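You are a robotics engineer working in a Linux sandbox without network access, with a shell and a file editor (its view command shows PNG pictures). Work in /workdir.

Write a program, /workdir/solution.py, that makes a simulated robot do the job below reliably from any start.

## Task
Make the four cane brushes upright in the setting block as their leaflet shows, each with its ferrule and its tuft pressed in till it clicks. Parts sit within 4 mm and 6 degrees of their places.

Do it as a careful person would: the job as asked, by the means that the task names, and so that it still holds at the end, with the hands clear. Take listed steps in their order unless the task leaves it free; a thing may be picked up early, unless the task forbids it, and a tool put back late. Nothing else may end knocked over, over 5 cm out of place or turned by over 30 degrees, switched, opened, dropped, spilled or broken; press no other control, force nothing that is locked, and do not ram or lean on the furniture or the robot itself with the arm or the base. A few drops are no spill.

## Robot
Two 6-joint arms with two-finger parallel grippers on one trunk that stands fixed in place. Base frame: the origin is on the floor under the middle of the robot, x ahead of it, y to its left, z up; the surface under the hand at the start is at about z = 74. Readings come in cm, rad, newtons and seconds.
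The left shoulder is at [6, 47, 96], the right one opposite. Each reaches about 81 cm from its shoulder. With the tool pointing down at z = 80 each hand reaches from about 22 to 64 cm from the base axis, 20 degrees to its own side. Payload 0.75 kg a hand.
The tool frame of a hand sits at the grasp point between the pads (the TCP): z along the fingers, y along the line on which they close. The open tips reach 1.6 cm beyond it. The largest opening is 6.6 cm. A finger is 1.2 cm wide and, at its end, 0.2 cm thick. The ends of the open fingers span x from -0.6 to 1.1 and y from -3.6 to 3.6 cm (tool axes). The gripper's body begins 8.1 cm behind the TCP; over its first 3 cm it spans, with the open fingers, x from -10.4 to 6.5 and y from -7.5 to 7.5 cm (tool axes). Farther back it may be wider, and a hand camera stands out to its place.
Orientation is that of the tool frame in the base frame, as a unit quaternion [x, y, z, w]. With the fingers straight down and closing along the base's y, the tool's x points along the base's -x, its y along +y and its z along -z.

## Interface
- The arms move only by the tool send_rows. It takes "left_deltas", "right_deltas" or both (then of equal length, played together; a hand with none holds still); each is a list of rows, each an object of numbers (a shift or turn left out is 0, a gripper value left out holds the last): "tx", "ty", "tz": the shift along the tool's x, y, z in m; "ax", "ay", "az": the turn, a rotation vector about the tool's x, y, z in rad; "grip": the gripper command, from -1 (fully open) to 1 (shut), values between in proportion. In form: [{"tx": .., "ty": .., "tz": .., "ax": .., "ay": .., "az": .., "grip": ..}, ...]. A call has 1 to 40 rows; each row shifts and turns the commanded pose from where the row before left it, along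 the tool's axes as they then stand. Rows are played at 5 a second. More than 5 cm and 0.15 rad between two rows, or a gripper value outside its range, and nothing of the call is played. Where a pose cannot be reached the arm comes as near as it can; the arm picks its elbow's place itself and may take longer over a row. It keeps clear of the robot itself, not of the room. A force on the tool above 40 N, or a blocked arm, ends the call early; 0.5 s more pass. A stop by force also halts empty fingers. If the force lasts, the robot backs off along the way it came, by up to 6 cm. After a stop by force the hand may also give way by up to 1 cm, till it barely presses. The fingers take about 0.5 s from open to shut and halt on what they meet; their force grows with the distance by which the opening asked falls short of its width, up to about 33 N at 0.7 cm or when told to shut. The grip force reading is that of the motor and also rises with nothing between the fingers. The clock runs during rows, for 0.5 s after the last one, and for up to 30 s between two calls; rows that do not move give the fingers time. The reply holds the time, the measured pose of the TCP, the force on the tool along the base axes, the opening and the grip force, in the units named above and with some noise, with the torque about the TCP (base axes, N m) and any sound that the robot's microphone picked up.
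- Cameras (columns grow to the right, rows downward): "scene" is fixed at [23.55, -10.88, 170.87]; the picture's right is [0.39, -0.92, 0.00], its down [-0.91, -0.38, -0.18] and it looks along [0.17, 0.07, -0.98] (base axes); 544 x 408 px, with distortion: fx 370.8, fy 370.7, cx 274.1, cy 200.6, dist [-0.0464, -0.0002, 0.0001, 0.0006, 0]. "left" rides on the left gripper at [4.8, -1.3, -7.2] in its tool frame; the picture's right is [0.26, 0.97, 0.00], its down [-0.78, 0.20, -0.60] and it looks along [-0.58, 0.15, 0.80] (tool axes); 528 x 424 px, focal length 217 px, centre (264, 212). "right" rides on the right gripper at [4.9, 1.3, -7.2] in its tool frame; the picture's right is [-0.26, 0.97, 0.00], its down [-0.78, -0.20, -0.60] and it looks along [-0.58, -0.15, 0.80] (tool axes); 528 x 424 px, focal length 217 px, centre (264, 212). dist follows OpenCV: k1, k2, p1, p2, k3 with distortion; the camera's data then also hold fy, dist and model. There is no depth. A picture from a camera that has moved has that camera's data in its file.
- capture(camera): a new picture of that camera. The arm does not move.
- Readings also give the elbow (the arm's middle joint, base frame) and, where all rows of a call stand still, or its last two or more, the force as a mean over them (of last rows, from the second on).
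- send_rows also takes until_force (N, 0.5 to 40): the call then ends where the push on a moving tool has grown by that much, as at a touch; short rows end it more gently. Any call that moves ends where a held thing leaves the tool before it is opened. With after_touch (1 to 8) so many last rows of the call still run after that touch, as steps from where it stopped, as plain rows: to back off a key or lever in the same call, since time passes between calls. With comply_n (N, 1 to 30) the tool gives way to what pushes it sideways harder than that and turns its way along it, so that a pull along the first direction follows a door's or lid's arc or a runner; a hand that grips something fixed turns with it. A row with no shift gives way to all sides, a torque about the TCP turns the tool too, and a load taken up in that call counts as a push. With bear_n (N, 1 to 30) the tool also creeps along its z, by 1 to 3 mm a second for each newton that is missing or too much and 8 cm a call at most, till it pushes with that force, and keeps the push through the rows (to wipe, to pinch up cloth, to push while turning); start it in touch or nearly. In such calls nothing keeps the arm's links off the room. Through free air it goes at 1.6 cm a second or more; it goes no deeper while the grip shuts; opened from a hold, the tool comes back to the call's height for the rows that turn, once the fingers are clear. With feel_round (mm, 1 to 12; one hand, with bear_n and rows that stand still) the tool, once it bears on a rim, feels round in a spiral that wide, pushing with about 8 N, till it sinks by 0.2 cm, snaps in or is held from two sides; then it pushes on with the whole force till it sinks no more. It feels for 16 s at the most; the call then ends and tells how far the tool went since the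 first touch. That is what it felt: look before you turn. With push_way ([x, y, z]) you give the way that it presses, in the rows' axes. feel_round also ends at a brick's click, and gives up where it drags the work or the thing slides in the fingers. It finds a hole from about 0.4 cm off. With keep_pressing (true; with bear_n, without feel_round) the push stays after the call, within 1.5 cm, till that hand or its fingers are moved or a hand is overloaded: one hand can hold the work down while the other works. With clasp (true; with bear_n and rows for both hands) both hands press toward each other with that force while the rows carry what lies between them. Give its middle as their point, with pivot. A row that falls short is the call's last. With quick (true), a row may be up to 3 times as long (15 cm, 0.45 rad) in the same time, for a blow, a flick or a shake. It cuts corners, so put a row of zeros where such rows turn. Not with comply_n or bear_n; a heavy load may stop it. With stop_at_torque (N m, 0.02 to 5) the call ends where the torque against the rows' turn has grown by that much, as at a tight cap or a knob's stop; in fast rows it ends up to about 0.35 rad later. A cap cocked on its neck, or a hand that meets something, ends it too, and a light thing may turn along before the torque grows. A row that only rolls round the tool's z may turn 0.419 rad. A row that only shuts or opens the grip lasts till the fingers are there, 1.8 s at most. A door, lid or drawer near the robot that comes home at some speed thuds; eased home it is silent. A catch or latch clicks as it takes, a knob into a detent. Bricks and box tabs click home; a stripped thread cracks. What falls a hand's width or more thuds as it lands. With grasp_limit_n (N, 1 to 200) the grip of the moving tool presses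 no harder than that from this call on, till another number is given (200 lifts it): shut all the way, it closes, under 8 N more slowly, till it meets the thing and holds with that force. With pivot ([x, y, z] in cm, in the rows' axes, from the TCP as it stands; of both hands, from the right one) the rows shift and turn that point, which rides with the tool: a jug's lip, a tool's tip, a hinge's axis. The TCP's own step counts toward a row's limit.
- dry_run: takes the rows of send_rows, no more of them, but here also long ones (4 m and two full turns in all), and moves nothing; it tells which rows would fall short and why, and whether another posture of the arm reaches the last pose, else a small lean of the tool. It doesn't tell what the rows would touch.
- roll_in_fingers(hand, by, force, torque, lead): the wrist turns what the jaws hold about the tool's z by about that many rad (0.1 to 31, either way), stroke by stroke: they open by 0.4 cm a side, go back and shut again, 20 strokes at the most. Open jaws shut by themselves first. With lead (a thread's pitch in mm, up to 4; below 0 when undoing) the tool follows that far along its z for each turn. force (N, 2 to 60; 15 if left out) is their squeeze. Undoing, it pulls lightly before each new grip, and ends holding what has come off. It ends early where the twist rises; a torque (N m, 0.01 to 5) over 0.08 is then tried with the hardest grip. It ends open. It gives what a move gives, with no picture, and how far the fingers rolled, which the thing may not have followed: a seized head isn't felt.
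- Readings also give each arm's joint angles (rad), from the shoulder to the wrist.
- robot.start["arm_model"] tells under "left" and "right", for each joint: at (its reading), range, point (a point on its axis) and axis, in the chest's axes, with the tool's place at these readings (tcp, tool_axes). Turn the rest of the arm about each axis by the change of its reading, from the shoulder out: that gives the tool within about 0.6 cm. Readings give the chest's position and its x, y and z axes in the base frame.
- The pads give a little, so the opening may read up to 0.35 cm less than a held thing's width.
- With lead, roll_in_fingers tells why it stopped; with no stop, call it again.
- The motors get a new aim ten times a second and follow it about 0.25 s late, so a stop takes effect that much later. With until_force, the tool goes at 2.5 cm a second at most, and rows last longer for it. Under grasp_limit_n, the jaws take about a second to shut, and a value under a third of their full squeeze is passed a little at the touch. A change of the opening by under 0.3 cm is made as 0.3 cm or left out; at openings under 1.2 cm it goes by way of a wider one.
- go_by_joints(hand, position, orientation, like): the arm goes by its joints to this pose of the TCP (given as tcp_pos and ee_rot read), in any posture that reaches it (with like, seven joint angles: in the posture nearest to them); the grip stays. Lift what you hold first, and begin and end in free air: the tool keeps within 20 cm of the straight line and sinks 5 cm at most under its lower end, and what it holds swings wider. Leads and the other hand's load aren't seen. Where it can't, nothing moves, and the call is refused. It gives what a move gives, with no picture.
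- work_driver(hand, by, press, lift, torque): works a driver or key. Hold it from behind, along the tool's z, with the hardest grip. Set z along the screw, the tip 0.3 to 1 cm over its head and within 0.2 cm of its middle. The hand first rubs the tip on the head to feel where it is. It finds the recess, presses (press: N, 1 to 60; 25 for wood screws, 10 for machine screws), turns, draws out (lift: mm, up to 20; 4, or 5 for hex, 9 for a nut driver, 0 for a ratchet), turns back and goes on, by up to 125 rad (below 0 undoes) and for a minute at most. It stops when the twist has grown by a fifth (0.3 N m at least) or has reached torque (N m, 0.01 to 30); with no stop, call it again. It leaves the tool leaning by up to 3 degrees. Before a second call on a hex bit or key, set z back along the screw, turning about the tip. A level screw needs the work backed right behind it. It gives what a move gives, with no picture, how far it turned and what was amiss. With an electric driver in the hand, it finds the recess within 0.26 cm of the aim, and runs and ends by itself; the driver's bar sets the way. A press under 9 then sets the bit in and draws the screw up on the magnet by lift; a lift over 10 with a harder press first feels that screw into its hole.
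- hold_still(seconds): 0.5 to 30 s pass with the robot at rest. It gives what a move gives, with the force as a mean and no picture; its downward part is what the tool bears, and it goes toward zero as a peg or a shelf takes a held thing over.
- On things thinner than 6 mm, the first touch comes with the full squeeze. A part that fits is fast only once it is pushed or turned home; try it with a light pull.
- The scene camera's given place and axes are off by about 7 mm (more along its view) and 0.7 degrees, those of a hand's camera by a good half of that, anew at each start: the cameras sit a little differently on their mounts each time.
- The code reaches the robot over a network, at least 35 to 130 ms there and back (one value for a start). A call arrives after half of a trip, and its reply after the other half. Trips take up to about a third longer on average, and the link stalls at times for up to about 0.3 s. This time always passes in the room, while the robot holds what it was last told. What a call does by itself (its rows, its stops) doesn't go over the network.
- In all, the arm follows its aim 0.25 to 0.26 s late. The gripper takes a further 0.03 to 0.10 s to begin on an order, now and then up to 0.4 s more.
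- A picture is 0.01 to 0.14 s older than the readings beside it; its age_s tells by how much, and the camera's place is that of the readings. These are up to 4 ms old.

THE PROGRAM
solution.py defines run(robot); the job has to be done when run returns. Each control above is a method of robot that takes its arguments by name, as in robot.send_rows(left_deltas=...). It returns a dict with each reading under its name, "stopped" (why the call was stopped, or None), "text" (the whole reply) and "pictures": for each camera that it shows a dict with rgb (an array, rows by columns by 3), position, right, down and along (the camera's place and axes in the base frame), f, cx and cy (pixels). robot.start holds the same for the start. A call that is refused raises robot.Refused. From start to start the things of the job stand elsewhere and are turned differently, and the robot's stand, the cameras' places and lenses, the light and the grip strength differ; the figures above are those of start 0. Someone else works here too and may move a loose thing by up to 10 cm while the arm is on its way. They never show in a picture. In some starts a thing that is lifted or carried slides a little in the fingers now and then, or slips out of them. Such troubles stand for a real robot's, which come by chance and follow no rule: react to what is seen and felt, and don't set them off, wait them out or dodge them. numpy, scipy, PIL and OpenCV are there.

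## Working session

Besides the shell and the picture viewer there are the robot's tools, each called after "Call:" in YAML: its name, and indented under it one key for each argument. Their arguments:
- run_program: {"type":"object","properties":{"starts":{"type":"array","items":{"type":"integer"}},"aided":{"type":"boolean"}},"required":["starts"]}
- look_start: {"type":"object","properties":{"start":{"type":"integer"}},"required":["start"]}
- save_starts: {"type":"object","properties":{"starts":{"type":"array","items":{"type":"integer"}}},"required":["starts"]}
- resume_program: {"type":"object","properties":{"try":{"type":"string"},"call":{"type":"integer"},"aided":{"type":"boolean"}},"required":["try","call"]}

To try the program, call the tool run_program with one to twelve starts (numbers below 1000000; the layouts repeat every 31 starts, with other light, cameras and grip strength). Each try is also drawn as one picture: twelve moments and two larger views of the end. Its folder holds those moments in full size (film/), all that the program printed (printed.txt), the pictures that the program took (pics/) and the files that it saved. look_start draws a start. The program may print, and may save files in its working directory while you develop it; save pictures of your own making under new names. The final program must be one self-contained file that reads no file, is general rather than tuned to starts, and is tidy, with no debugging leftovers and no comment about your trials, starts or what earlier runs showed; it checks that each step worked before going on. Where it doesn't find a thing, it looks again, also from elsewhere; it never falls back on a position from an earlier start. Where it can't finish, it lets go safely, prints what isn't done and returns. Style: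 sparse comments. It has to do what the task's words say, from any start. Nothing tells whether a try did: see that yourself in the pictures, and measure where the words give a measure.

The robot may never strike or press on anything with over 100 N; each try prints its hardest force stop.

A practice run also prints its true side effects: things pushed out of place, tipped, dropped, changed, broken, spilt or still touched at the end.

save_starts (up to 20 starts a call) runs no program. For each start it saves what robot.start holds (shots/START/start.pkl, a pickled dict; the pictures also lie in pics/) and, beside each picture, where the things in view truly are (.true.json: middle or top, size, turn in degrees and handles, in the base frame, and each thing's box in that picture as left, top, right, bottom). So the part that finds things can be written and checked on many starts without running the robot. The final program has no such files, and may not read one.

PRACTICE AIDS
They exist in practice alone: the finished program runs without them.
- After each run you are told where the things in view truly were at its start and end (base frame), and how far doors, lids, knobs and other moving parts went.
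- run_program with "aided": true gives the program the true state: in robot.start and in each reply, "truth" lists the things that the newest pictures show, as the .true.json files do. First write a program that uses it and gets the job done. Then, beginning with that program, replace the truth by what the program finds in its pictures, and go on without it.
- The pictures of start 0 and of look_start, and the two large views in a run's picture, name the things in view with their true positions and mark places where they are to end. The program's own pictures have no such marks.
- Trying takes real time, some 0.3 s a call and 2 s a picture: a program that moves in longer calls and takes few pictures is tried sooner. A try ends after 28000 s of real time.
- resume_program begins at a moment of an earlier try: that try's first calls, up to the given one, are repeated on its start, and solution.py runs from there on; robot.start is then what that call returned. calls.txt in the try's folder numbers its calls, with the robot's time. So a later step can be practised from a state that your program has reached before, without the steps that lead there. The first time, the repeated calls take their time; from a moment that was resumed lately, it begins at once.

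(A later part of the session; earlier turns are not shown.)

```bash
cd /workdir && cat src/a_geom.py src/c_arm.py
```

```text
import contextlib
import copy
import functools
import itertools

import cv2
import numpy as np
from scipy.optimize import nnls
from scipy.spatial import cKDTree
from scipy.spatial.transform import Rotation

# Lengths are in cm. Poses are 4 x 4 matrices. A part's axis points from its foot to its top.
UP = np.array([0.0, 0.0, 1.0])
TABLE = 74.0
BLOCK_TOP = TABLE + 2.8
HOLES = (9.0, 3.0, -3.0, -9.0)
TUFT_FOR = {"red": "flax", "blue": "iris", "black": "pine", "white": "coconut"}


class Trouble(Exception):
    """A step did not work out."""


class NoWay(Trouble):
    """A move cannot be planned; nothing has moved."""


def unit(v):
    v = np.asarray(v, float)
    return v / (np.linalg.norm(v, axis=-1, keepdims=True) + 1e-12)


def norm(v):
    return float(np.linalg.norm(v))


def rot(v):
    return cv2.Rodrigues(np.asarray(v, float))[0]


def rotvec(R):
    return Rotation.from_matrix(R[:3, :3]).as_rotvec()


def pose(R=None, p=(0, 0, 0)):
    T = np.eye(4)
    if R is not None:
        T[:3, :3] = R
    T[:3, 3] = p
    return T


def inv(T):
    return pose(T[:3, :3].T, -T[:3, :3].T @ T[:3, 3])


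def carry(T, points):
    return np.asarray(points, float) @ T[:3, :3].T + T[:3, 3]


def shifted(T, d):
    return pose(T[:3, :3], T[:3, 3] + d)


def heading(yaw):
    return np.array([np.cos(np.radians(yaw)), np.sin(np.radians(yaw)), 0.0])


def bearing(v):
    return float(np.degrees(np.arctan2(v[1], v[0])))


def pointing(yaw, pitch):
    """Tool axes with level jaws, the fingers tipped by pitch from straight down toward yaw."""
    return rot(UP * np.radians(yaw)) @ rot([0, -np.radians(pitch), 0]) @ np.diag([-1.0, 1.0, -1.0])


def turn_onto(a, b):
    n = np.cross(a, b)
    return rot(unit(n) * np.arctan2(norm(n), a @ b))


def upright(foot, axis=UP):
    return pose(turn_onto(UP, unit(axis)), foot)


def lean(T):
    return float(np.degrees(np.arccos(np.clip(T[2, 2], -1, 1))))


def placing(R, point, at):
    """The tool pose with axes R that has this point of the tool at the given place."""
    return pose(R, at - R @ point)


# ---------------------------------------------------------------- arms

JOINTS = [0, 1, 3, 4, 5, 6]
ROW_KEYS = ("tx", "ty", "tz", "ax", "ay", "az")
WIDEST = 6.6
AT_EASE = np.array([0, 0, 0, 0, 1.0, 0])
STIFFNESS = np.array([105, 195, 255, 45, 45, 15.0]) * 100
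# Joint offsets, sag of three joints, turn and shift of the tool, shift of the arm's foot.
ERROR_SPREAD = np.array([0.02, 0.012, 0.012, 0.04, 0.04, 0.04, 0.006, 0.008, 0.008,
                         0.006, 0.006, 0.006, 0.1, 0.1, 0.1, 1.2, 1.2, 0.15])


class Arm:
    """One arm, commanded in joint space, with a fitted model of where its fingers truly are."""

    def __init__(self, robot, side):
        self.robot, self.side = robot, side
        start = robot.start
        model = start["arm_model"][side]
        chest = np.array(start["chest position"], float)
        self.zero = np.array(model["at"])[JOINTS]
        self.pivots = np.array(model["point"])[JOINTS] + chest
        self.axes = unit(np.array(model["axis"])[JOINTS])
        self.limits = np.array(model["range"])[JOINTS]
        self.tool = pose(Rotation.from_matrix(np.array(model["tool_axes"]).T).as_matrix(), model["tcp"] + chest)
        shoulder, elbow, wrist = self.pivots[[1, 2, 4]]
        self.links = norm(elbow - shoulder), norm(wrist - elbow), norm(self.tool[:3, 3] - wrist)
        self.stretched = self.zero[2] - np.arccos(unit(elbow - shoulder) @ unit(wrist - elbow))
        T, J = self.chain(np.zeros(6))
        self.senses = np.sign([J[5, 0], *(J[3:, 3:] * T[:3, [2, 1, 2]]).sum(0)])
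        self.errors = np.zeros(len(ERROR_SPREAD))
        self.sightings = []
        self.astray, self.clicked = True, False
        self.read(start)
        self.command = self.q.copy()
        self.grip = 1 - 2 * min(self.gap / WIDEST, 1)
        self.given_mount = inv(self.chain(self.q)[0]) @ camera_pose(start["pictures"][side])
        self.mount = self.given_mount
        self.grey = np.full(3, 150.0)
        self.part = self.held = self.taken = None

    def chain(self, q):
        """The tool's pose by the readings, and its Jacobian (shifts, then turns)."""
        R, t, pivots, axes = np.eye(3), np.zeros(3), np.empty((6, 3)), np.empty((6, 3))
        for i in range(6):
            pivots[i], axes[i] = R @ self.pivots[i] + t, R @ self.axes[i]
            R = R @ rot(self.axes[i] * (q[i] - self.zero[i]))
            t = pivots[i] - R @ self.pivots[i]
        T = pose(R, t) @ self.tool
        return T, np.vstack([np.cross(axes, T[:3, 3] - pivots).T, axes.T])

    def true(self, q, errors=None):
        e = self.errors if errors is None else errors
        bent = q + e[:6]
        bent[[1, 2, 4]] += e[6:9] * self.chain(q)[1][2, [1, 2, 4]] / [50, 40, 20]
        T, J = self.chain(bent)
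        return shifted(T @ pose(rot(e[9:12]), e[12:15]), e[15:18]), J

    @property
    def T(self):
        return self.true(self.q)[0]

    @property
    def trail(self):
        """How far the tool stands above its command."""
        return self.chain(self.q)[0][2, 3] - self.chain(self.command)[0][2, 3]

    def radial(self, point):
        return bearing(np.asarray(point, float) - self.pivots[0])

    def unchain(self, T, near):
        """The inverse of chain with the elbow up and the wrist as it is in near, or None."""
        upper, fore, hand = self.links
        v = carry(T, [0, 0, -hand]) - self.pivots[1]
        d = norm(v)
        if not 12 < d < upper + fore:
            return None
        bend = np.arccos((d * d - upper ** 2 - fore ** 2) / (2 * upper * fore))
        slope = np.arccos(v[2] / d) - np.arctan2(fore * np.sin(bend), upper + fore * np.cos(bend))
        arm = [self.senses[0] * np.arctan2(v[1], v[0]), slope - self.stretched, bend + self.stretched]
        R = self.chain(np.r_[arm, 0, 0, 0])[0][:3, :3].T @ T[:3, :3]
        options = []
        for side in (1, -1):
            roll = np.arctan2(side * R[1, 2], side * R[0, 2])
            tip = side * np.arccos(np.clip(R[2, 2], -1, 1))
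            rest = (rot(UP * roll) @ rot([0, tip, 0])).T @ R
            options.append(np.r_[arm, self.senses[1:] * [roll, tip, np.arctan2(rest[1, 0], rest[0, 0])]])
        return min(options, key=lambda q: norm(q - near))

    def posture(self, T, near=AT_EASE):
        """Joint readings that put the fingers at T, or None."""
        plain = shifted(T @ inv(pose(rot(self.errors[9:12]), self.errors[12:15])), -self.errors[15:18])
        bent = self.unchain(plain, near)
        if bent is None:
            return None
        q = bent - self.errors[:6]
        q[[1, 2, 4]] -= self.errors[6:9] * self.chain(q)[1][2, [1, 2, 4]] / [50, 40, 20]
        inside = (q > self.limits[:, 0] + 0.03).all() and (q < self.limits[:, 1] - 0.03).all()
        return q if inside and q[2] > self.stretched + 0.15 else None

    def reaching(self, T):
        """The posture for T whose wrist is neither far from the present one nor wound up."""
        for near in ((self.q + AT_EASE) / 2, AT_EASE):
            q = self.posture(T, near)
            if q is not None:
                return q
        raise NoWay(f"out of the {self.side} arm's reach")

    def refine(self, T, weights):
        at, J = self.chain(self.q)
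        miss = np.r_[T[:3, 3] - at[:3, 3], rotvec(T @ inv(at))]
        W = np.repeat(weights, 3) ** -2.0
        self.q = self.q + np.linalg.solve(J.T @ (J * W[:, None]) + np.eye(6) / 0.001 ** 2, J.T @ (W * miss))

    def read(self, reply):
        self.reply = reply
        self.clicked |= "snap" in reply.get("text", "")
        self.q = np.array(reply[self.side + "_joint angles"], float)[JOINTS]
        self.gap = reply[self.side + "_finger_gap"]
        R = Rotation.from_quat(reply[self.side + "_ee_rot"]).as_matrix()
        self.refine(pose(R, reply[self.side + "_tcp_pos"]), (0.005, 0.001))

    def look(self):
        picture = self.robot.capture(camera=self.side)["pictures"][self.side]
        self.refine(camera_pose(picture) @ inv(self.given_mount), (0.005, 0.0003))
        view = View(picture, self.T @ self.mount, self.grey)
        view.hide_fingers(self.T, self.gap)
        view.q = self.q.copy()
        return view

    def updated(self, views):
        for view in views:
            view.T = self.true(view.q)[0] @ self.mount
        return views

    def calibrate(self):
        """Finds how the camera shows the table's grey and, from the fingers in its picture, how it sits."""
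        picture = self.robot.capture(camera=self.side)["pictures"][self.side]
        self.grey = np.median(picture["rgb"][20:150, 150:-150].reshape(-1, 3), 0)
        view, fingers, fits = View(picture, self.given_mount, self.grey), finger_edges(self.gap), []
        spread = [0.003] * 3 + [0.45, 0.3, 0.45]
        for darkest in (75, 110):
            silhouette = copy.copy(view)
            silhouette.image, silhouette.fields = np.maximum(view.image, darkest), {}
            rough = Fit([silhouette], fingers, np.eye(4), spread, about=self.given_mount, search=8, reaches=(4,))
            fits.append(Fit([view], fingers, rough.T, spread, about=self.given_mount, reaches=(3, 2, 2)))
        fit = max(fits, key=lambda f: f.support)
        if fit.support > 0.7:
            self.mount = inv(fit.T) @ self.given_mount
        return fit.support > 0.7

    def learn(self, seen, landmark, information):
        """Refits the error model to one more sighting of a landmark; seen is its pose in the camera."""
        noise = np.linalg.inv(information + 1e-6 * np.eye(6)) + np.diag([0.0012] * 3 + [0.015] * 3) ** 2
        self.sightings = self.sightings[:5] + self.sightings[5:][-14:] + [
            (self.q.copy(), seen, landmark, np.linalg.cholesky(np.linalg.inv(noise)).T)]

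        def misses(x):
            out = []
            for q, seen, landmark, scale in self.sightings:
                D = inv(landmark) @ self.true(q, x * ERROR_SPREAD)[0] @ self.mount @ seen
                out.append(scale @ np.r_[cv2.Rodrigues(D[:3, :3])[0].ravel(), D[:3, 3]])
            return np.array(out)
        x = self.errors / ERROR_SPREAD
        miss = misses(x)
        J = np.stack([(misses(x + d) - miss) / 1e-3 for d in 1e-3 * np.eye(len(x))], -1)
        step, weight = np.zeros(len(x)), np.ones(len(miss))
        for _ in range(4):
            H = np.einsum("k,kia,kib->ab", weight, J, J) + np.eye(len(x))
            step = -np.linalg.solve(H, np.einsum("k,kia,ki->a", weight, J, miss) + x)
            weight = 1 / (1 + ((miss + J @ step) ** 2).sum(1) / 20)
        self.errors = (x + step) * ERROR_SPREAD

    # ---- motion

    def call(self, control, **arguments):
        try:
            self.read(control(**arguments))
        except self.robot.Refused as refusal:
            self.astray = True
            raise Trouble(f"the {self.side} arm refused: {refusal}") from None
        if self.reply["stopped"]:
            self.command = self.q.copy()
            raise Trouble(f"the {self.side} arm {self.reply['stopped']}")

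    def anchor(self, T):
        """Goes to T by the robot's own planner, after which the commanded pose is known."""
        q = self.reaching(T)
        T = self.chain(q)[0]
        self.call(self.robot.go_by_joints, hand=self.side, position=T[:3, 3].tolist(), like=np.insert(q, 2, 0).tolist(),
                  orientation=Rotation.from_matrix(T[:3, :3]).as_quat().tolist())
        self.command, self.astray = q, False

    def play(self, commands, speed=1.0, rest=0):
        """Takes the joints' command through these values."""
        rows, last = [], self.command
        at = self.chain(last)[0]
        for command in commands:
            J = self.chain((last + command) / 2)[1] @ (command - last)
            parts = max(norm(J[:3]) / 3, norm(J[3:]) / 0.11, np.abs(command - last).max() / 0.12) / speed
            for share in np.linspace(0, 1, int(parts) + 2)[1:]:
                to = self.chain(last + (command - last) * share)[0]
                step = inv(at) @ to
                rows.append(dict(zip(ROW_KEYS, np.r_[step[:3, 3] / 100, rotvec(step)].tolist()), grip=self.grip))
                at = to
            last = command
        rows += [{"grip": self.grip}] * rest
        self.command = np.array(last)
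        for i in range(0, len(rows), 40):
            self.call(self.robot.send_rows, **{self.side + "_deltas": rows[i:i + 40]})
            if "out of reach" in self.reply["text"]:
                self.command, self.astray = self.q.copy(), True
                raise Trouble(f"the {self.side} arm fell short")
        if np.abs(self.command - self.q)[3:].max() > 0.5:
            same = self.unchain(at, self.q)
            self.command = self.q.copy() if same is None else same

    def lead(self, way, q):
        """How far the command has to lead each joint for it to move that way against its friction."""
        load = abs(self.chain(q)[1][2, 1]) / 65
        low = np.array([-4.5, -38 * load, -18, -3, -10, -5]) / 1000
        high = np.array([4.5, -10 * load, 5, 3, 1, 5]) / 1000
        return (low + high) / 2 + (high - low) / 2 * np.clip(way / 0.002, -1, 1)

    def follow(self, path, speed=1.0, rest=0):
        """Passes through these joint readings in free air."""
        commands, last = [], self.q
        for q in path:
            commands.append(q + self.lead(q - last, q))
            last = q
        self.play(commands, speed, rest)

    def line(self, start, T, step=2.5):
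        """Joint readings on the straight way from the readings start to the pose T, or None."""
        at, path = self.true(start)[0], [start]
        turn, shift = rotvec(inv(at) @ T), T[:3, 3] - at[:3, 3]
        for share in np.linspace(0, 1, int(max(norm(shift), 25 * norm(turn)) / step) + 2)[1:]:
            q = self.posture(pose(at[:3, :3] @ rot(turn * share), at[:3, 3] + shift * share), path[-1])
            if q is None or np.abs(q - path[-1]).max() > 0.7:
                return None
            path.append(q)
        return path[1:]

    def straight(self, T, speed=1.0, rest=0):
        path = self.line(self.q, T)
        if path is None:
            raise NoWay(f"out of the {self.side} arm's reach")
        self.follow(path, speed, rest)

    def glide(self, shift, roll=0.0, speed=0.14, rest=1):
        """Shifts the command and rolls it about the tool's z."""
        at, path = self.chain(self.command)[0], [self.command]
        for share in np.linspace(0, 1, int(max(norm(shift) / 1.6, abs(roll) / 0.2)) + 2):
            path.append(self.unchain(shifted(at @ pose(rot(UP * roll * share)), shift * share), path[-1]))
            if path[-1] is None:
                raise NoWay(f"out of the {self.side} arm's reach")
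        self.play(np.array(path[2:]) - path[1] + path[0], speed, rest)

    def descent(self, goal, keenness, outward=False):
        """A way down onto goal on which each big joint keeps turning one way against its friction.

        Gives the shift per cm of height, and as columns the shifts that those joints' progress makes.
        """
        q = self.reaching(goal)
        rates = np.linalg.inv(self.chain(q)[1])[:3, :3]
        falling = -rates[:, 2]
        senses = np.array([1, 1, -1 if outward or falling[2] < -0.004 else 1])
        wanted = senses * np.maximum(senses * falling, keenness * np.array([0.003, 0, 0.016]))
        level = np.linalg.solve(rates[::2, :2], (wanted - falling)[::2])
        return np.r_[-level, 1], np.linalg.inv(senses[:, None] * rates)

    def creep(self, point, target, progress, roll=0.0):
        """One step of a point of the tool toward target in which no big joint turns back."""
        step = target - carry(self.T @ pose(rot(UP * roll)), point)
        self.glide(progress @ nnls(progress, step)[0], roll, 0.2 if roll else 0.14)

    def bearing_down(self, point):
        """What the joints' command needs on top for each newton with which a point of the tool is to push down."""
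        at, J = self.true(self.q)
        return -(J[2] + np.cross(J[3:].T, at[:3, :3] @ point)[:, 2]) / STIFFNESS

    def jaws(self, gap):
        self.grip = float(np.clip(1 - 2 * gap / WIDEST, -1, 1))
        self.play([], rest=3)
```

```bash
cd /workdir && cat src/b_vision.py
```

```text
# ---------------------------------------------------------------- pictures

def camera_pose(picture):
    axes = np.array([picture["right"], picture["down"], picture["along"]], float).T
    return pose(Rotation.from_matrix(axes).as_matrix(), picture["position"])


def sample(image, uv):
    uv = np.asarray(uv, np.float32)
    flat = uv.reshape(-1, 2)
    rows = np.pad(flat, ((0, -len(flat) % 512), (0, 0))).reshape(-1, 512, 2)
    out = cv2.remap(image, rows, None, cv2.INTER_LINEAR)
    return out.reshape(-1, *image.shape[2:])[:len(flat)].reshape(uv.shape[:-1] + image.shape[2:])


def likeness(tones, paints):
    """From 0 to 1: how well each tone fits its paint."""
    z = (tones - paints[..., :3]) / paints[..., 3:]
    return 1 / (1 + ((z * z).sum(-1) / 8) ** 2)


class View:
    """A picture with the pose T of its camera in the room; grey is the table's colour for that camera."""

    def __init__(self, picture, T=None, grey=150):
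        self.T = camera_pose(picture) if T is None else T
        self.f = np.array([picture["f"], picture.get("fy", picture["f"])], np.float32)
        self.centre = np.array([picture["cx"], picture["cy"]], np.float32)
        self.k1 = float(picture["dist"][0]) if "dist" in picture else 0.0
        self.image = cv2.GaussianBlur(np.asarray(picture["rgb"], np.float32), (0, 0), 0.6) * np.float32(150 / grey)
        r, g, b = np.log((self.image + 15) / 165).transpose(2, 0, 1)
        self.tones = np.dstack([(r + g + b) / 3, r - g, (r + g) / 2 - b])
        self.free = np.pad(np.ones(np.subtract(self.image.shape[:2], 8), np.float32), 4)
        self.fields = {}

    @property
    def eye(self):
        return self.T[:3, 3]

    def project(self, points):
        points = carry(inv(self.T), points)
        xy = points[..., :2] / np.maximum(points[..., 2:], 0.01)
        if self.k1:
            xy = xy * (1 + self.k1 * np.minimum((xy * xy).sum(-1, keepdims=True), 2))
        return self.centre + self.f * xy

    def on_level(self, uv, z):
        """Where the rays through these pixels meet the height z."""
        rays = np.c_[(uv - self.centre) / self.f, np.ones(len(uv))] @ self.T[:3, :3].T
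        return self.eye + rays * (z - self.eye[2]) / np.minimum(rays[:, 2:], -1e-3)

    def hide_fingers(self, tool, gap):
        for corners in finger_corners(gap):
            uv = self.project(carry(tool, corners))
            far = [uv[2] + 600 * unit(uv[3] - uv[2]), uv[1] + 600 * unit(uv[0] - uv[1])]
            cv2.fillPoly(self.free, [np.int32(np.round([uv[1], uv[2], *far]))], 0)

    def without(self, points):
        """The same view with all that these points span blanked out."""
        view = copy.copy(self)
        view.free, view.fields = self.free.copy(), {}
        cv2.fillConvexPoly(view.free, cv2.convexHull(np.int32(np.clip(self.project(points), -9999, 9999))), 0)
        return view

    def shows(self, uv):
        return sample(self.free, uv) > 0.99

    def field(self, blur):
        """Edge directions as doubled angles, with their contrast levelled."""
        if not self.fields:
            g = np.log(self.image + 12)
            gx, gy = cv2.Sobel(g, -1, 1, 0) / 8, cv2.Sobel(g, -1, 0, 1) / 8
            a, b, c = (gx * gx).sum(2), (gy * gy).sum(2), (gx * gy).sum(2)
            level = a + b + 0.002 + 0.5 * cv2.GaussianBlur(a + b, (0, 0), 2.5)
            clear = cv2.erode(self.free, np.ones((5, 5), np.uint8))
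            self.fields[0] = np.dstack([a - b, 2 * c]) * (clear / level)[..., None]
        if blur not in self.fields:
            self.fields[blur] = cv2.GaussianBlur(self.fields[0], (0, 0), blur) * np.float32(np.hypot(1, blur / 1.2))
        return self.fields[blur]

    def edges(self, uv, normals, reach, paints):
        """How far the nearest strong edge lies along each normal, and the trust in it.

        With paints, an edge counts only if it has that paint behind it and another in front.
        """
        t = np.arange(-reach - 3, reach + 3.01, 0.5)
        across = uv[:, None] + normals[:, None] * t[:, None]
        profile = sample(self.image, across)
        g = np.linalg.norm(profile[:, 6:-4] - profile[:, 4:-6], axis=2)
        t = t[5:-5]
        trust = np.clip((g - 2.5) / 6, 0, 1) * self.shows(across[:, 3:-7])
        trust[:, 1:-1] *= (g[:, 1:-1] >= g[:, :-2]) & (g[:, 1:-1] > g[:, 2:])
        trust[:, [0, -1]] = 0
        if paints is None:
            trust *= self.shows(across[:, 10:])
        else:
            like = likeness(sample(self.tones, across), paints[:, None])
            trust *= np.clip(2.5 * (like[:, :-10] - 0.7 * like[:, 10:]), 0, 1)
        i = np.clip((g * trust * np.exp(-0.5 * (t / reach) ** 2)).argmax(1), 1, len(t) - 2)
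        k = np.arange(len(i))
        a, b, c = g[k, i - 1], g[k, i], g[k, i + 1]
        return t[i] + 0.25 * np.clip((a - c) / np.minimum(a - 2 * b + c, -1e-6), -1, 1), trust[k, i]


def anneal(score, count):
    """Random search, coarse to fine, for the best of six parameters that are each known to within 1."""
    rng = np.random.default_rng(0)
    X = rng.normal(size=(count, 6))
    X[0] = 0
    for blur, step in ((1, 0.3), (1, 0.2), (0.5, 0.12), (0.5, 0.08), (0.25, 0.04), (0.25, 0.02), (0.25, 0)):
        value = score(X, blur) - 0.002 * (X * X).sum(1)
        best = X[np.argsort(-value)[:30]]
        X = np.vstack([best, best[rng.integers(30, size=count // 3)] + step * rng.normal(size=(count // 3, 6))])
    return best[0]


class Fit:
    """The pose of a model in one or more views, near a guess.

    spread holds the guess's uncertainty as turns (rad) and shifts along the axes of the frame about;
    search is the coarseness in pixels of a first random search. Gives T, count (the outline's points
    that lie on edges), support (their share of those in sight) and information.
    """

    def __init__(self, views, model, guess, spread, about=None, search=None, reaches=(4, 3, 2, 2), tries=2400):
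        about = guess if about is None else about
        spread = np.asarray(spread, float)
        local = inv(about) @ guess

        def moved(X):
            steps = np.tile(np.eye(4), (len(X), 1, 1))
            steps[:, :3, :3] = Rotation.from_rotvec(X[:, :3] * spread[:3]).as_matrix()
            steps[:, :3, 3] = X[:, 3:] * spread[3:]
            return about @ steps @ local

        x = np.zeros(6)
        if search:
            x = anneal(lambda X, blur: sum(model.score(view, moved(X), max(1.0, blur * search)) for view in views), tries)
        self.T = moved(x[None])[0]
        for reach in reaches:
            poses = moved(x + 1e-3 * np.eye(7, 6, -1))
            rows, self.traces = [], []
            for view in views:
                outlines = [model.outline(carry(inv(T), view.eye), carry(inv(guess), view.eye)) for T in poses]
                uv, *nudged = (view.project(carry(T, o[0])) for T, o in zip(poses, outlines))
                points, tangents, paints = outlines[0]
                normals = unit(view.project(carry(poses[0], points + 1e-3 * tangents)) - uv)[:, ::-1] * [1, -1]
                J = ((np.array(nudged) - uv) * normals).sum(2).T / 1e-3
                rows.append(np.c_[J, np.array(view.edges(uv, normals, reach, paints)).T, view.shows(uv - normals)])
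                self.traces.append(uv)
            rows = np.vstack(rows)
            J, (offset, trust, in_sight) = rows[:, :6], rows[:, 6:].T
            # Blur and glints make an outline look a pixel fatter or thinner; that is a seventh unknown.
            J, step = np.c_[J, np.full(len(J), float(paints is not None))], np.zeros(7)
            for _ in range(8):
                weight = trust / (1 + ((offset - J @ step) / (0.35 * reach)) ** 2) ** 2
                H = J.T @ (J * weight[:, None])
                step = np.linalg.solve(4 * H + np.eye(7), 4 * J.T @ (weight * offset) - np.r_[x, 0])
            x = x + step[:6]
            self.T, self.x, self.weight = moved(x[None])[0], x, weight
            self.count = float(weight.sum())
            self.support = self.count / max(in_sight.sum(), 1)
            self.information = H[:6, :6] / np.outer(spread, spread)


# ---------------------------------------------------------------- what things look like

def line(a, b, n):
    a, b = np.asarray(a, float), np.asarray(b, float)
    return a + ((np.arange(n) + 0.5) / n)[:, None] * (b - a), np.tile(unit(b - a), (n, 1))


def loop(corners, counts):
    return [line(corners[i], corners[(i + 1) % 4], counts[i % 2]) for i in range(4)]


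def level_box(x0, x1, y0, y1, z, counts):
    return loop([(x0, y1, z), (x0, y0, z), (x1, y0, z), (x1, y1, z)], counts)


class Edges:
    """A thing known by sharp edges that are fixed on it."""

    def __init__(self, pieces):
        self.points, self.tangents = (np.vstack(column) for column in zip(*pieces))

    def outline(self, eye, judge):
        return self.points, self.tangents, None

    def score(self, view, poses, blur):
        points, tangents = (a[::1 + len(a) // 160] for a in (self.points, self.tangents))
        uv, on = (view.project(p @ poses[:, :3, :3].transpose(0, 2, 1) + poses[:, None, :3, 3])
                  for p in (points, points + 0.02 * tangents))
        F, dx, dy = sample(view.field(blur), uv), *(on - uv).transpose(2, 0, 1)
        agree = (F[..., 0] * (dy * dy - dx * dx) - 2 * F[..., 1] * dx * dy) / (dx * dx + dy * dy + 1e-12)
        return np.clip(agree, -0.3, 0.9).mean(-1)


def block_edges():
    pieces = level_box(-3.2, 3.2, -13, 13, 0, (40, 12))
    spokes = np.array([heading(a) for a in np.arange(16) * 22.5])
    for y in HOLES:
        pieces.append((spokes * 0.865 + [0, y, 0], np.cross(UP, spokes)))
        pieces += level_box(-2.81, -1.59, y - 1.21, y + 1.21, 0.03, (6, 4))
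    pieces += loop([(-3.23, 5.5, -0.62), (-3.23, -5.5, -0.62), (-3.23, -5.5, -2.17), (-3.23, 5.5, -2.17)], (14, 3))
    pieces.append(line((-3.2, 13, -2.78), (-3.2, -13, -2.78), 16))
    return Edges(pieces)


BLOCK = block_edges()
LEAFLET = Edges(loop([(0, 21, 0), (0, -21, 0), (15.6, -21, 25.3), (15.6, 21, 25.3)], (40, 24)))
FINGER_EDGE = np.array([(-1.96, 0.523, -3.77), (-0.07, 0.011, 1.56), (0.92, 0.059, 1.68), (1.49, 1.406, -1.27)])


def finger_corners(gap):
    return [(FINGER_EDGE + [0, gap / 2, 0]) * [1, side, 1] for side in (1, -1)]


def finger_edges(gap):
    return Edges([line(c[i], c[i + 1], n) for c in finger_corners(gap) for i, n in enumerate((30, 5, 24))])


@functools.lru_cache(None)
def hand_points(gap):
    """Points all over the fingers, the gripper's body and the wrist, in the tool's frame."""
    def slab(xs, ys, z, step):
        grid = [np.linspace(a, b, int(abs(b - a) / step) + 2) for a, b in (xs, ys)]
        return np.array([(x, y, z) for x in grid[0] for y in grid[1]])
    finger = np.vstack([slab((-0.07 - 0.355 * d, 0.92 + 0.2 * d), (gap / 2 + 0.09 * d, gap / 2 + 0.2 + 0.42 * d), 1.65 - d, 1)
                        for d in (0, 0.7, 1.5, 2.5, 3.5, 5, 6.5, 8, 9.7)])
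    body = [slab((-10.4, 6.5), (-7.5, 7.5), z, 1.5) for z in (-8.1, -11.1)]
    wrist = [slab((-5, 6.5), (-5, 5), z, 2) for z in (-14, -17, -20, -23)]
    return np.vstack([finger, finger * [1, -1, 1], *body, *wrist])


# Brightness, redness and yellowness as logarithms relative to the table, then the spread of each.
PAINTS = {
    "copper": (-0.72, 0.47, 0.66, 0.35, 0.07, 0.14),
    "green": (-0.4, 0.06, 0.40, 0.40, 0.045, 0.10),
    "pale": (-0.35, 0.12, 0.30, 0.45, 0.035, 0.08),
    "red": (-1.1, 0.97, 0.58, 0.45, 0.16, 0.12),
    "blue": (-0.9, -0.3, -0.64, 0.45, 0.10, 0.15),
    "black": (-1.45, 0.04, 0.04, 0.28, 0.04, 0.06),
    "white": (-0.1, 0.05, 0.13, 0.30, 0.025, 0.04),
    "collar": (-0.85, 0.18, 0.44, 0.42, 0.03, 0.06),
    "stem": (-0.42, 0.17, 0.44, 0.30, 0.03, 0.06),
    "bore": (-1.3, 0.15, 0.35, 0.30, 0.12, 0.20),
    "flax": (-0.88, 0.2, 0.72, 0.33, 0.04, 0.14),
    "iris": (-1.12, -0.18, 0.28, 0.40, 0.07, 0.10),
    "pine": (-1.2, 0.53, 0.69, 0.40, 0.09, 0.13),
    "coconut": (-1.48, 0.21, 0.26, 0.30, 0.06, 0.10),
}


class Turned:
    """A round thing, known by its painted bands (s0, r0, s1, r1, paint, points) from foot to top.

    rims are its ends and the seams between bands: (s, outward, r, rounding, paint, points). bore is the radius of
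    a dark opening in the top; its near edge then stands in for the top's outline.
    """

    def __init__(self, bands, rims, bore=0):
        self.bands, self.rims, self.bore = bands, rims, bore
        rows = [(s0 + (s1 - s0) * k, r0 + (r1 - r0) * k, *PAINTS[paint])
                for s0, r0, s1, r1, paint, n in bands for k in (np.arange(n // 3 + 1) + 0.5) / (n // 3 + 1)]
        self.rungs = np.array(rows)

    def outline(self, eye, judge):
        """Points, tangents (clockwise) and paints of the outline; the eye called judge decides which arcs show."""
        d = max(np.hypot(eye[0], eye[1]), 1e-3)
        e = np.array([eye[0], eye[1], 0]) / d
        f = np.array([-e[1], e[0], 0])
        pieces = []
        for s0, r0, s1, r1, paint, n in self.bands:
            w = np.arccos(np.clip((r0 + (r1 - r0) / (s1 - s0) * (eye[2] - s0)) / d, -1, 1))
            for side in (1, -1):
                u = e * np.cos(w) + side * f * np.sin(w)
                points, tangents = line(UP * s0 + u * r0, UP * s1 + u * r1, n)
                pieces.append((points, -side * tangents, np.tile(PAINTS[paint], (n, 1))))
        for s, outward, r, rounding, paint, n in self.rims:
            t = ((np.arange(n)[:, None] + 0.5) / n * 2 - 1) * 1.3
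            if self.bore and outward > 0 and judge[2] > s:
                r, rounding, t = self.bore, 0, 0.8 * t
            elif outward * (judge[2] - s) > 0 and not 0 < s < self.bands[-1][2]:
                t += np.pi
            s -= outward * rounding
            points = UP * s + (r - rounding) * (e * np.cos(t) + f * np.sin(t))
            tangents = outward * np.sign(np.cos(t)) * (f * np.cos(t) - e * np.sin(t))
            points += rounding * unit(np.cross(tangents, points - eye))
            pieces.append((points, tangents, np.tile(PAINTS[paint], (n, 1))))
        return [np.vstack(column) for column in zip(*pieces)]

    def score(self, view, poses, blur, unseen=0.2):
        """From 0 to 1: how much of each paint lies just inside the outline and not just outside."""
        feet, axes = poses[:, None, :3, 3], poses[:, None, :3, 2]
        s, r, paints = self.rungs[:, :1], self.rungs[:, 1:2], self.rungs[:, 2:]
        rays = feet + axes * s.mean() - view.eye
        margin = (0.7 + 1.3 * blur) * np.linalg.norm(rays, axis=2, keepdims=True) / view.f[0]
        rays = unit(rays)
        sideways = unit(np.cross(axes, rays))
        front, upward, along = np.cross(axes, sideways), np.cross(rays, sideways), (axes * rays).sum(2, keepdims=True)
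        inset = np.maximum(r - margin, 0.3 * r)
        inner = [feet + axes * s + side * sideways * inset + front * np.sqrt(r * r - inset ** 2) for side in (1, -1)]
        outer = [feet + axes * s + side * sideways * (r + margin) for side in (1, -1)]
        paints = [paints, paints]
        for at, outward, radius, _, paint, _ in self.rims:
            end = not 0 < at < self.bands[-1][2]
            rim = feet + axes * at + upward * radius * (outward * np.abs(along) if end else along)
            cap = 2 * radius * np.maximum(-outward * along, 0) * (end and radius > 0.5)
            inner += [rim - outward * upward * (np.minimum(margin, 0.5) + cap)] * 2
            outer += [rim + outward * upward * margin] * 2
            paints += [np.array([PAINTS[paint]])] * 2
        for side in (1, 1, -1, -1) if self.bore else ():
            top = feet + axes * self.rims[-1][0]
            inner.append(top + side * sideways * 0.4 * self.bore)
            outer.append(top + side * sideways * (self.bore + 0.15))
            paints.append(np.array([PAINTS["bore"]]))
        paints = np.vstack(paints)
        inner, outer = (view.project(np.concatenate(points, 1)) for points in (inner, outer))
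        seen = view.shows(inner)
        inner, outer = (likeness(sample(view.tones, uv), paints) for uv in (inner, outer))
        return np.where(seen, inner - 0.7 * outer, unseen).mean(1)

    def presence(self, view, T):
        """The score of what is in sight, and the share that is."""
        low, high = (self.score(view, T[None], 1.2, unseen)[0] for unseen in (0, 1))
        return low / max(1 - high + low, 0.05), 1 - high + low


def cane_model(colour, held=False):
    return Turned([(0.3, 0.82, 2.7, 0.82, "green", 14), (3.0, 0.97, 7.6, 0.97, colour, 10),
                   (7.95, 0.82, 8.35, 0.82, "green", 2), (8.75, 0.7, 10.0, 0.7, "pale", 10)],
                  [(0, -1, 0.8, 0.25, "green", 10), (2.76, -1, 0.95, 0.1, colour, 10), (7.8, 1, 0.93, 0.05, colour, 10),
                   (10.2, 1, 0.7, 0.1, "pale", 10)])


def ferrule_model(colour, held=False):
    rims = [(0, -1, 0.94, 0.08, "copper", 14), (1.8, 1, 0.94, 0.08, "copper", 8)]
    return Turned([(0.12, 0.94, 0.9 if held else 1.65, 0.94, "copper", 12)], rims, bore=0.77 * held)


def tuft_model(colour, held=False):
    bands = [(1.6, 0.86, 3.3, 0.86, "collar", 8), (3.8, 0.78, 7.0, 1.28, colour, 16)]
    rims = [(1.4, -1, 0.86, 0.2, "collar", 8), (3.45, -1, 0.72, 0, colour, 10)]
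    if held:
        return Turned([(0.2, 0.405, 1.1, 0.405, "stem", 20)] + bands, rims + [(0, -1, 0.385, 0.15, "stem", 8)])
    return Turned(bands, rims)


def socket_model(colour, capped):
    """The top of a cane that stands in the block."""
    bands = [(5.5, 0.98, 7.5, 0.98, colour, 4), (7.95, 0.83, 8.3, 0.83, "green", 2)]
    top = (8.6, 0.94, 10.0, 0.94, "copper", 14) if capped else (8.7, 0.7, 10.0, 0.7, "pale", 14)
    seams = [(7.8, 1, 0.85, 0, colour, 6)] + [(8.4, -1, 0.94, 0, "copper", 10)] * capped
    return Turned(bands + [top], seams + [(10.2, 1, top[1], 0.1, "pale", 8)], bore=0.41)


class Shape:
    """A kind of part: its looks, its radii along its length, how it may rest and how it is taken and put in.

    holds are distances from the foot at which to take it. approaches are (opening, height of the fingers over
    their usual place, cost). entry is the way in as (tilt in degrees, shift toward the low side, depth of the foot).
    push is in newtons.
    """

    def __init__(self, name, model, stations, radii, standing, lying, holds, approaches, depth, entry, leeway, push):
        self.name, self.model, self.stations, self.radii = name, model, stations, radii
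        self.length, self.lying, self.holds, self.hold, self.approaches = stations[-1], lying, holds, holds[0], approaches
        self.depth, self.entry, self.leeway, self.push = depth, entry, leeway, push
        self.stances = [upright(UP * (TABLE + standing))] if standing is not None else []
        self.stances += [upright(UP * (TABLE + lying[0]), heading(yaw) + UP * lying[1]) for yaw in range(0, 360, 10)]
        self.skin = np.array([UP * s + heading(a) * self.radius(s)
                              for s in np.linspace(0, self.length, 8) for a in range(0, 360, 45)])

    def radius(self, s):
        return np.interp(s, self.stations, self.radii)


CANE = Shape("cane", cane_model, (0, 2.8, 7.8, 10.2), (0.82, 0.95, 0.95, 0.7),
             standing=None, lying=(1.3, 0), depth=2.2, leeway=0.12, push=3,
             holds=(7.0, 3.7), approaches=[(3.8, 0, 0), (3.1, 0.2, 4)],
             entry=[(0, 0, -0.4), (0, 0, -0.05), (0, 0, 0.3), (0, 0, 0.6), (0, 0, 0.9)])
FERRULE = Shape("ferrule", ferrule_model, (0, 1.8), (0.95, 0.95),
                standing=0, lying=(0.95, 0), depth=1.8, leeway=0.2, push=12,
                holds=(1.2,), approaches=[(3.8, 0, 0), (3.1, 0.1, 4)],
                entry=[(32, 0.5, -0.4), (32, 0.35, -0.12), (32, 0.1, 0), (32, -0.08, 0.05), (23, -0.18, 0.16),
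                       (15, -0.25, 0.32), (7, -0.3, 0.56), (0, -0.25, 0.9)])
TUFT = Shape("tuft", tuft_model, (0, 1.4, 3.6, 8.5), (0.4, 0.87, 0.87, 1.45),
             standing=0.8, lying=(0.75, 0.08), depth=1.4, leeway=0.14, push=33,
             holds=(2.5,), approaches=[(5.6, 0, 0), (4.9, 0, 0.7), (4.2, 0, 2)],
             entry=[(0, 0, -0.4), (0, 0, -0.05), (0, 0, 0.3), (0, 0, 0.6), (0, 0, 0.85)])
SHAPES = (CANE, FERRULE, TUFT)
```

```bash
cd /workdir && sed -n 300,322p src/f_job.py; cat dev/ctx.sh dev/stat.py dev/dbg.py dev/lay.py dev/guard.py dev/lib.py dev/ed.py dev/show.py
```

```text
        way = self.easiest_grip(arm, part, s, costs)
        if way:
            part.T = way[0]
            self.pick(arm, part, *way[1:])
        return bool(way)

    def take_upright(self, part, pitch, spread):
        """The right hand takes hold of a part that stands on its socket or in the left hand."""
        way = self.easiest_grip(self.right, part, part.shape.hold, {pitch: 0})
        if not way:
            raise NoWay(f"no room to take hold of the {part}")
        self.grasp(self.right, part, *way[1:], spread)

    def hand_over(self, pitch):
        left, right = self.arms
        place = upright(carry(self.room.block, [-17, 10, 7]))
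        grips = [pose(rot(UP * np.radians(turn))) @ inv(left.held) for turn in range(0, 360, 8)]
        self.park(right)
        self.travel(left, place @ max(grips, key=lambda g: g[:3, 2] @ heading(left.radial(place[:3, 3]) - 10)))
        self.measure_held(left, left.look())
        self.take_upright(left.part, pitch, [0.03, 0.03, 1e-4, 0.5, 0.5, 0.5])
        self.let_go(left)
        left.straight(left.T @ pose(None, [0, 0, -6]), 0.5)
#!/bin/bash
# ctx.sh RUN PATTERN BEFORE AFTER [nth]
grep -v "  block\| cone " /workdir/runs/$1/dbg.txt | awk -v p="$2" -v b=$3 -v a=$4 -v n=${5:-1} '{L[NR]=$0} $0~p{c++; if(c==n)h=NR} END{for(i=h-b;i<=h+a;i++)print L[i]}' | sed -E 's/ +/ /g' | cut -c1-${W:-190}
import sys,re,glob,collections,numpy as np
np.set_printoptions(precision=2,suppress=True,linewidth=200)
ins=collections.defaultdict(list); ex=collections.defaultdict(list); chk=[]; sl=collections.defaultdict(list)
for d in sorted(glob.glob('/workdir/runs/%s_start*'%sys.argv[1])):
    out=d.split('_')[-1]+':'; t0=None; shape=None
    for l in open(d+'/dbg.txt'):
        w=l.split()
        if len(w)<3: continue
        if w[2]=='=====': out+=' %s'%w[3][0]; shape=w[3]
        elif w[2]=='ENTRY': D=float(re.search(r' D (\S+)',l)[1]); out+=('p' if ' P [' in l else '+') if D>.45 else '-'
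        elif w[2]=='TROUBLE': out+='!'
        elif w[2]=='PRESSED': out+='' if (w[3]=='True')==(shape=='tuft') else '?'
        elif w[2]=='INSPECT': ins[w[3]].append([float(w[4]),float(re.search(r'\[(.*?)\]',l)[1].split()[2])])
        elif w[2]=='examined': s=re.search(r'\[(.*?)\]',l)[1].split(); ex[w[3] if w[3]=='ferrule' else w[3]+w[4]].append(max(map(float,s),default=0))
        elif w[2]=='CHECK' and '[' in l: chk.append(np.hypot(*map(float,re.search(r'\[(.*?)\]',l)[1].split()[:2])))
        elif 'heard' in l and 'snap' not in l: out+='('+l.split('heard:')[1].strip(" ']\n")[:12]+')'
    print(out)
for k,v in ins.items(): v=np.array(v); print(k,'presence',np.sort(v[:,0])[:5],'dz',np.sort(v[:,1])[[0,1,-4,-3,-2,-1]])
print({k:np.sort(v)[:3].tolist() for k,v in ex.items()}); print('check',np.sort(chk)[-6:])
import pickle, time, os
np.set_printoptions(precision=2,suppress=True,linewidth=200)
_F=open('dbg.txt','w')
DBG={'n':0,'truth':None,'t':0,'fits':[],'calls':0,'moves':[]}
def dbg(*a):
    if a[0]=='TROUBLE':
        DBG['tr']=DBG.get('tr',0)+1
        if DBG['tr']>globals().get('MAXTR',99): raise RuntimeError('too many troubles: %s'%a[1])
    print('%6.1f #%d'%(DBG['t'],DBG['calls']),*a,file=_F,flush=True)
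def truth(name): return [t for t in (DBG['truth'] or []) if name in t['name']]
def tr(name): return [(t['name'][:8],t['centre'],t['yaw'],t['tilt']) for t in truth(name)]
TRACE=[]
def fmt(T): return '%s/%s'%(T[:3,3],np.degrees(np.arcsin(T[:3,2])).round(1))
def near(name,p):
    t=tr(name); t=min(t,key=lambda t:norm(np.array(t[1])-p)) if t else None; return t and '<%s %d %d>'%t[1:]
def SNAP(J): J.right.look(); return ''
def err(part,brush,found):
    t=truth(part.shape.name)
    if not t: return ''
    i=list(TUFT_FOR).index(brush.colour)
    m=np.array([60.7,-8+HOLES[i],brush.mouth(part.shape)[2]]); rel=part.middle-found
    t=min(t,key=lambda t:norm(np.array(t['centre'])-m-rel)); return rel-(np.array(t['centre'])-m)
class EndOfLog(BaseException): pass
class Tap:
    def __init__(s,r,replay=None):
        s._r=r; s.Refused=r.Refused; s.log=[]; s.old=[]
        if replay:
            s.dir='/workdir/runs/'+replay[0]; D=pickle.load(open(s.dir+'/dbg.pkl','rb')); s.old=D['log'][:replay[1]]; s.start=D['start']
        else: s.start=r.start
        DBG['truth']=s.start.get('truth')
    def __getattr__(s,n):
        def g(**k):
            i=DBG['calls']
            if i<len(s.old):
                assert s.old[i][0]==n,('replay differs',i,n,s.old[i][0])
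                r=dict(s.old[i][2])
                if 'refused' in r:
                    DBG['calls']+=1; s.log.append(s.old[i]); raise s.Refused(r['refused'])
                if n=='capture': r['pictures']={k['camera']:dict(r['pic'],rgb=cv2.imread(s.dir+'/v%04d.png'%(i+1))[...,::-1].copy())}
            else:
                try: r=getattr(s._r,n)(**k)
                except s.Refused as e:
                    DBG['calls']+=1; s.log.append((n,k,{'refused':str(e)})); dbg('REFUSED',n,e); raise
            DBG['calls']+=1
            if r.get('truth') is not None: DBG['truth']=r['truth']
            DBG['t']=r.get('time_s',DBG['t'])
            extra=[l for l in r['text'].split('\n') if l and not l.startswith(('time_s','left_','right_','chest','left joints','right joints','taken'))]
            if extra: dbg('TEXT',n,extra)
            keep={a:b for a,b in r.items() if a!='pictures'}
            if n=='capture':
                DBG['pic']=p=r['pictures'][k['camera']]; keep['pic']={a:b for a,b in p.items() if a!='rgb'}
                cv2.imwrite('v%04d.png'%DBG['calls'],np.asarray(p['rgb'])[...,::-1])
                VIEWS[DBG['calls']]=dict(side=k['camera'],truth=DBG['truth'],pic=keep['pic'])
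            s.log.append((n,k,keep))
            return r
        return g
_Fit=Fit
class Fit(_Fit):
    def __init__(s,views,outline,guess,spread,*a,**k):
        _Fit.__init__(s,views,outline,guess,spread,*a,**k); i=0
        for view,uv in zip(views,getattr(s,'traces',[])):
            DBG['fits'].append(dict(id=view.id,uv=uv,w=s.weight[i:i+len(uv)],T=s.T,VT=view.T.copy(),guess=guess,sup=s.support,x=s.x,k=(type(outline).__name__,len(uv)))); i+=len(uv)
_vi=View.__init__
def _v(self,*a,**k):
    _vi(self,*a,**k); self.id=DBG['calls']
View.__init__=_v
_look=Arm.look
VIEWS={}
def look(self,*a,**k):
    v=_look(self,*a,**k)
    VIEWS[v.id].update(T=v.T.copy(),mount=self.mount,gap=self.gap,q=self.q.copy(),grey=self.grey)
    return v
Arm.look=look
_play=Arm.play
def play(self,commands,*a,**k):
    q0,c0=self.q.copy(),self.command.copy()
    try: return _play(self,commands,*a,**k)
    finally: DBG['moves'].append(dict(n=DBG['calls'],side=self.side,q0=q0,c0=c0,cs=np.array(commands),q=self.q.copy(),c=self.command.copy(),T=self.T))
Arm.play=play
_run=run
def run(robot):
    tap=Tap(robot,globals().get('REPLAY'))
    try: _run(tap)
    except Exception as e:
        import traceback; dbg(traceback.format_exc()[-900:]); print('CRASH',repr(e))
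    finally: pickle.dump(dict(views=VIEWS,fits=DBG['fits'],log=tap.log,start=tap.start,moves=DBG['moves']),open('dbg.pkl','wb'))
MAXTR=16
_ins=Job.insert; _laid=set()
def _insert(self,brush):
    part=self.right.part; h=[t['centre'] for t in self.robot.start['truth'] if t['name']=='tuft holder']
    if h and any(norm(np.subtract(h[0],c))<0.3 for c in [[57.3, -26.6, 75.1], [52.9, -32.8, 75.1]]) and part.shape is not CANE and (part.shape,brush.colour) not in _laid and brush.colour in ('red','black'):
        _laid.add((part.shape,brush.colour)); shape=part.shape; part.shape=copy.copy(shape)
        try: self.set_down(self.right)
        finally: part.shape=shape
        raise Trouble('laid down for practice')
    return _ins(self,brush)
Job.insert=_insert
MAXTR=14
import pickle,numpy as np,glob,json,time
exec(''.join(open(f).read() for f in sorted(glob.glob('/workdir/src/*.py'))))
np.set_printoptions(precision=2,suppress=True,linewidth=220)
def dbg(*a): print(*a)
class Rb:
    def __init__(s,n=1): s.start=pickle.load(open('/workdir/shots/%d/start.pkl'%n,'rb'))
_D={}
def log(run):
    if run not in _D: _D[run]=pickle.load(open('/workdir/runs/%s/dbg.pkl'%run,'rb'))
    return _D[run]
def logged(run,i):
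    v=log(run)['views'][i]; V=View(dict(v['pic'],rgb=cv2.imread('/workdir/runs/%s/v%04d.png'%(run,i))[...,::-1]),v['T'].copy(),v['grey']); V.id=i; V.info=v
    V.tool=v['T']@inv(v['mount']); V.hide_fingers(V.tool,v['gap']); return V
def fmt(T): return '%s/%s'%(T[:3,3],np.degrees(np.arcsin(T[:2,2])).round(1))
def draw(V,items,s=3,c=None,w=70,h=90):
    im=np.clip(255*(V.image[...,::-1]/255)**.8,0,255).astype(np.uint8); im=cv2.resize(im,None,fx=s,fy=s,interpolation=cv2.INTER_CUBIC)
    for uv,ws in items:
        for u,k in zip(uv,ws):
            if np.abs(u).max()<2000: cv2.circle(im,tuple(((u+.5)*s-.5).round().astype(int)),1,(0,255,0) if k>.4 else (0,0,255),-1)
    if c is not None:
        u=(V.project(c)*s).astype(int); im=np.pad(im,((h*s,h*s),(w*s,w*s),(0,0)))[u[1]:u[1]+2*h*s,u[0]:u[0]+2*w*s]
    im=im[::-1,::-1].copy(); cv2.putText(im,str(V.id),(3,14),0,0.5,(0,255,255),1); return im
def montage(ims,c):
    while len(ims)%c: ims.append(ims[0]*0)
    cv2.imwrite('/workdir/v/m.png',np.vstack([np.hstack(ims[i:i+c]) for i in range(0,len(ims),c)]))
def sub(f,a,b,c=1):
    s=open(f).read(); assert a in s,(f,a); open(f,'w').write(s.replace(a,b) if c==0 else s.replace(a,b,c))
def between(f,a,b,new):
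    s=open(f).read(); i=s.index(a); j=s.index(b,i) if b else len(s); open(f,'w').write(s[:i]+new+s[j:])
import sys,pickle,cv2,numpy as np,argparse
a=argparse.ArgumentParser(); a.add_argument('run'); a.add_argument('ids',nargs='*',type=int); a.add_argument('-s',type=float,default=1); a.add_argument('-c',type=int,default=3); a.add_argument('-k',default=None); a.add_argument('-n',action='store_true'); a.add_argument('-g',type=float,default=0.8)
a=a.parse_args(); d='/workdir/runs/'+a.run; D=pickle.load(open(d+'/dbg.pkl','rb')); ims=[]
print(list(D['views'])) if not a.ids else None
for i in a.ids or list(D['views'])[:12]:
    im=cv2.imread(d+'/v%04d.png'%i); im=(255*(im/255.)**a.g).astype(np.uint8); s=a.s
    im=cv2.resize(im,None,fx=s,fy=s,interpolation=cv2.INTER_CUBIC if s>1 else cv2.INTER_AREA)
    for f in {f.get('k',j):f for j,f in enumerate(D['fits']) if f['id']==i}.values():
        if f['id']==i and not a.n:
            for u,w in zip(f['uv'],f['w']):
                if np.abs(u).max()<2000: cv2.circle(im,tuple(((u+.5)*s-.5).round().astype(int)),1 if s>1.2 else 0,(0,255,0) if w>.4 else (0,0,255),-1)
    if D['views'].get(i,{}).get('side','scene')!='scene': im=im[::-1,::-1].copy()
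    if a.k: k=[int(int(x)*s) for x in a.k.split(',')]; im=im[k[1]:k[3],k[0]:k[2]].copy()
    cv2.putText(im,str(i),(3,14),0,0.5,(0,255,255),1); ims.append(im)
h=max(i.shape[0] for i in ims); w=max(i.shape[1] for i in ims); c=min(a.c,len(ims)); M=np.zeros((-(-len(ims)//c)*h,c*w,3),np.uint8)
for k,im in enumerate(ims): M[k//c*h:k//c*h+im.shape[0],k%c*w:k%c*w+im.shape[1]]=im
cv2.imwrite('/workdir/v/m.png',M)
```

```bash
cd /workdir && ls; ls tries 2>/dev/null | tail -20; python3 dev/stat.py 033 2>&1 | tail -20
```

```text
__pycache__
build.sh
dev
old
pics
runs
shots
solution.py
src
start0
v
start76: c+ c+ c+ c+ f!----!!!!!!!!! f!!!!!!
start79: cp c+ c+ c+ f!+ fp f!-----------!-+ f+ t+ t+ t!+ t!+
start80: cp c+ c+ c+ f+ f+ f+ f!-+ tp t+ tp t+
start82: c+ cp c+ c+ f+ f!+ f+ f!!-----+ t+ t+ t+ t+
start83: c+ c+ c+ c+ f+ f+ f+ f+ t+ t-+ t+ t+!!!+
start85: c+ c!!!!!!!!!! c!+ c!!!!!
start87: c+ c+ c+ c+ f+ f+ f+ f+ t+ t+ t+ t+
start90: c+ c+ c+ c+ f+ f+ fp f!+ t+ t+ t+ t+
cane presence [0.34 0.38 0.41 0.45 0.46] dz [-0.05 -0.03  0.03  0.04  0.04  0.08]
ferrule presence [0.82 0.83 0.84 0.85 0.85] dz [-0.08 -0.06  0.02  0.02  0.02  0.04]
tuft presence [0.59 0.59 0.68 0.72 0.75] dz [-0.22 -0.2   0.08  0.09  0.09  0.1 ]
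{'redcane': [0.39, 0.51, 0.76], 'bluecane': [0.39, 0.39, 0.39], 'blackcane': [0.35, 0.36, 0.37], 'whitecane': [0.4, 0.4, 0.42], 'ferrule': [0.69, 0.71, 0.74], 'iristuft': [0.69, 0.7, 0.7], 'coconuttuft': [0.59, 0.63, 0.66], 'flaxtuft': [0.64, 0.73, 0.74], 'pinetuft': [0.69, 0.74, 0.81]}
check [0.12 0.13 0.14 0.18 0.34 0.7 ]
```

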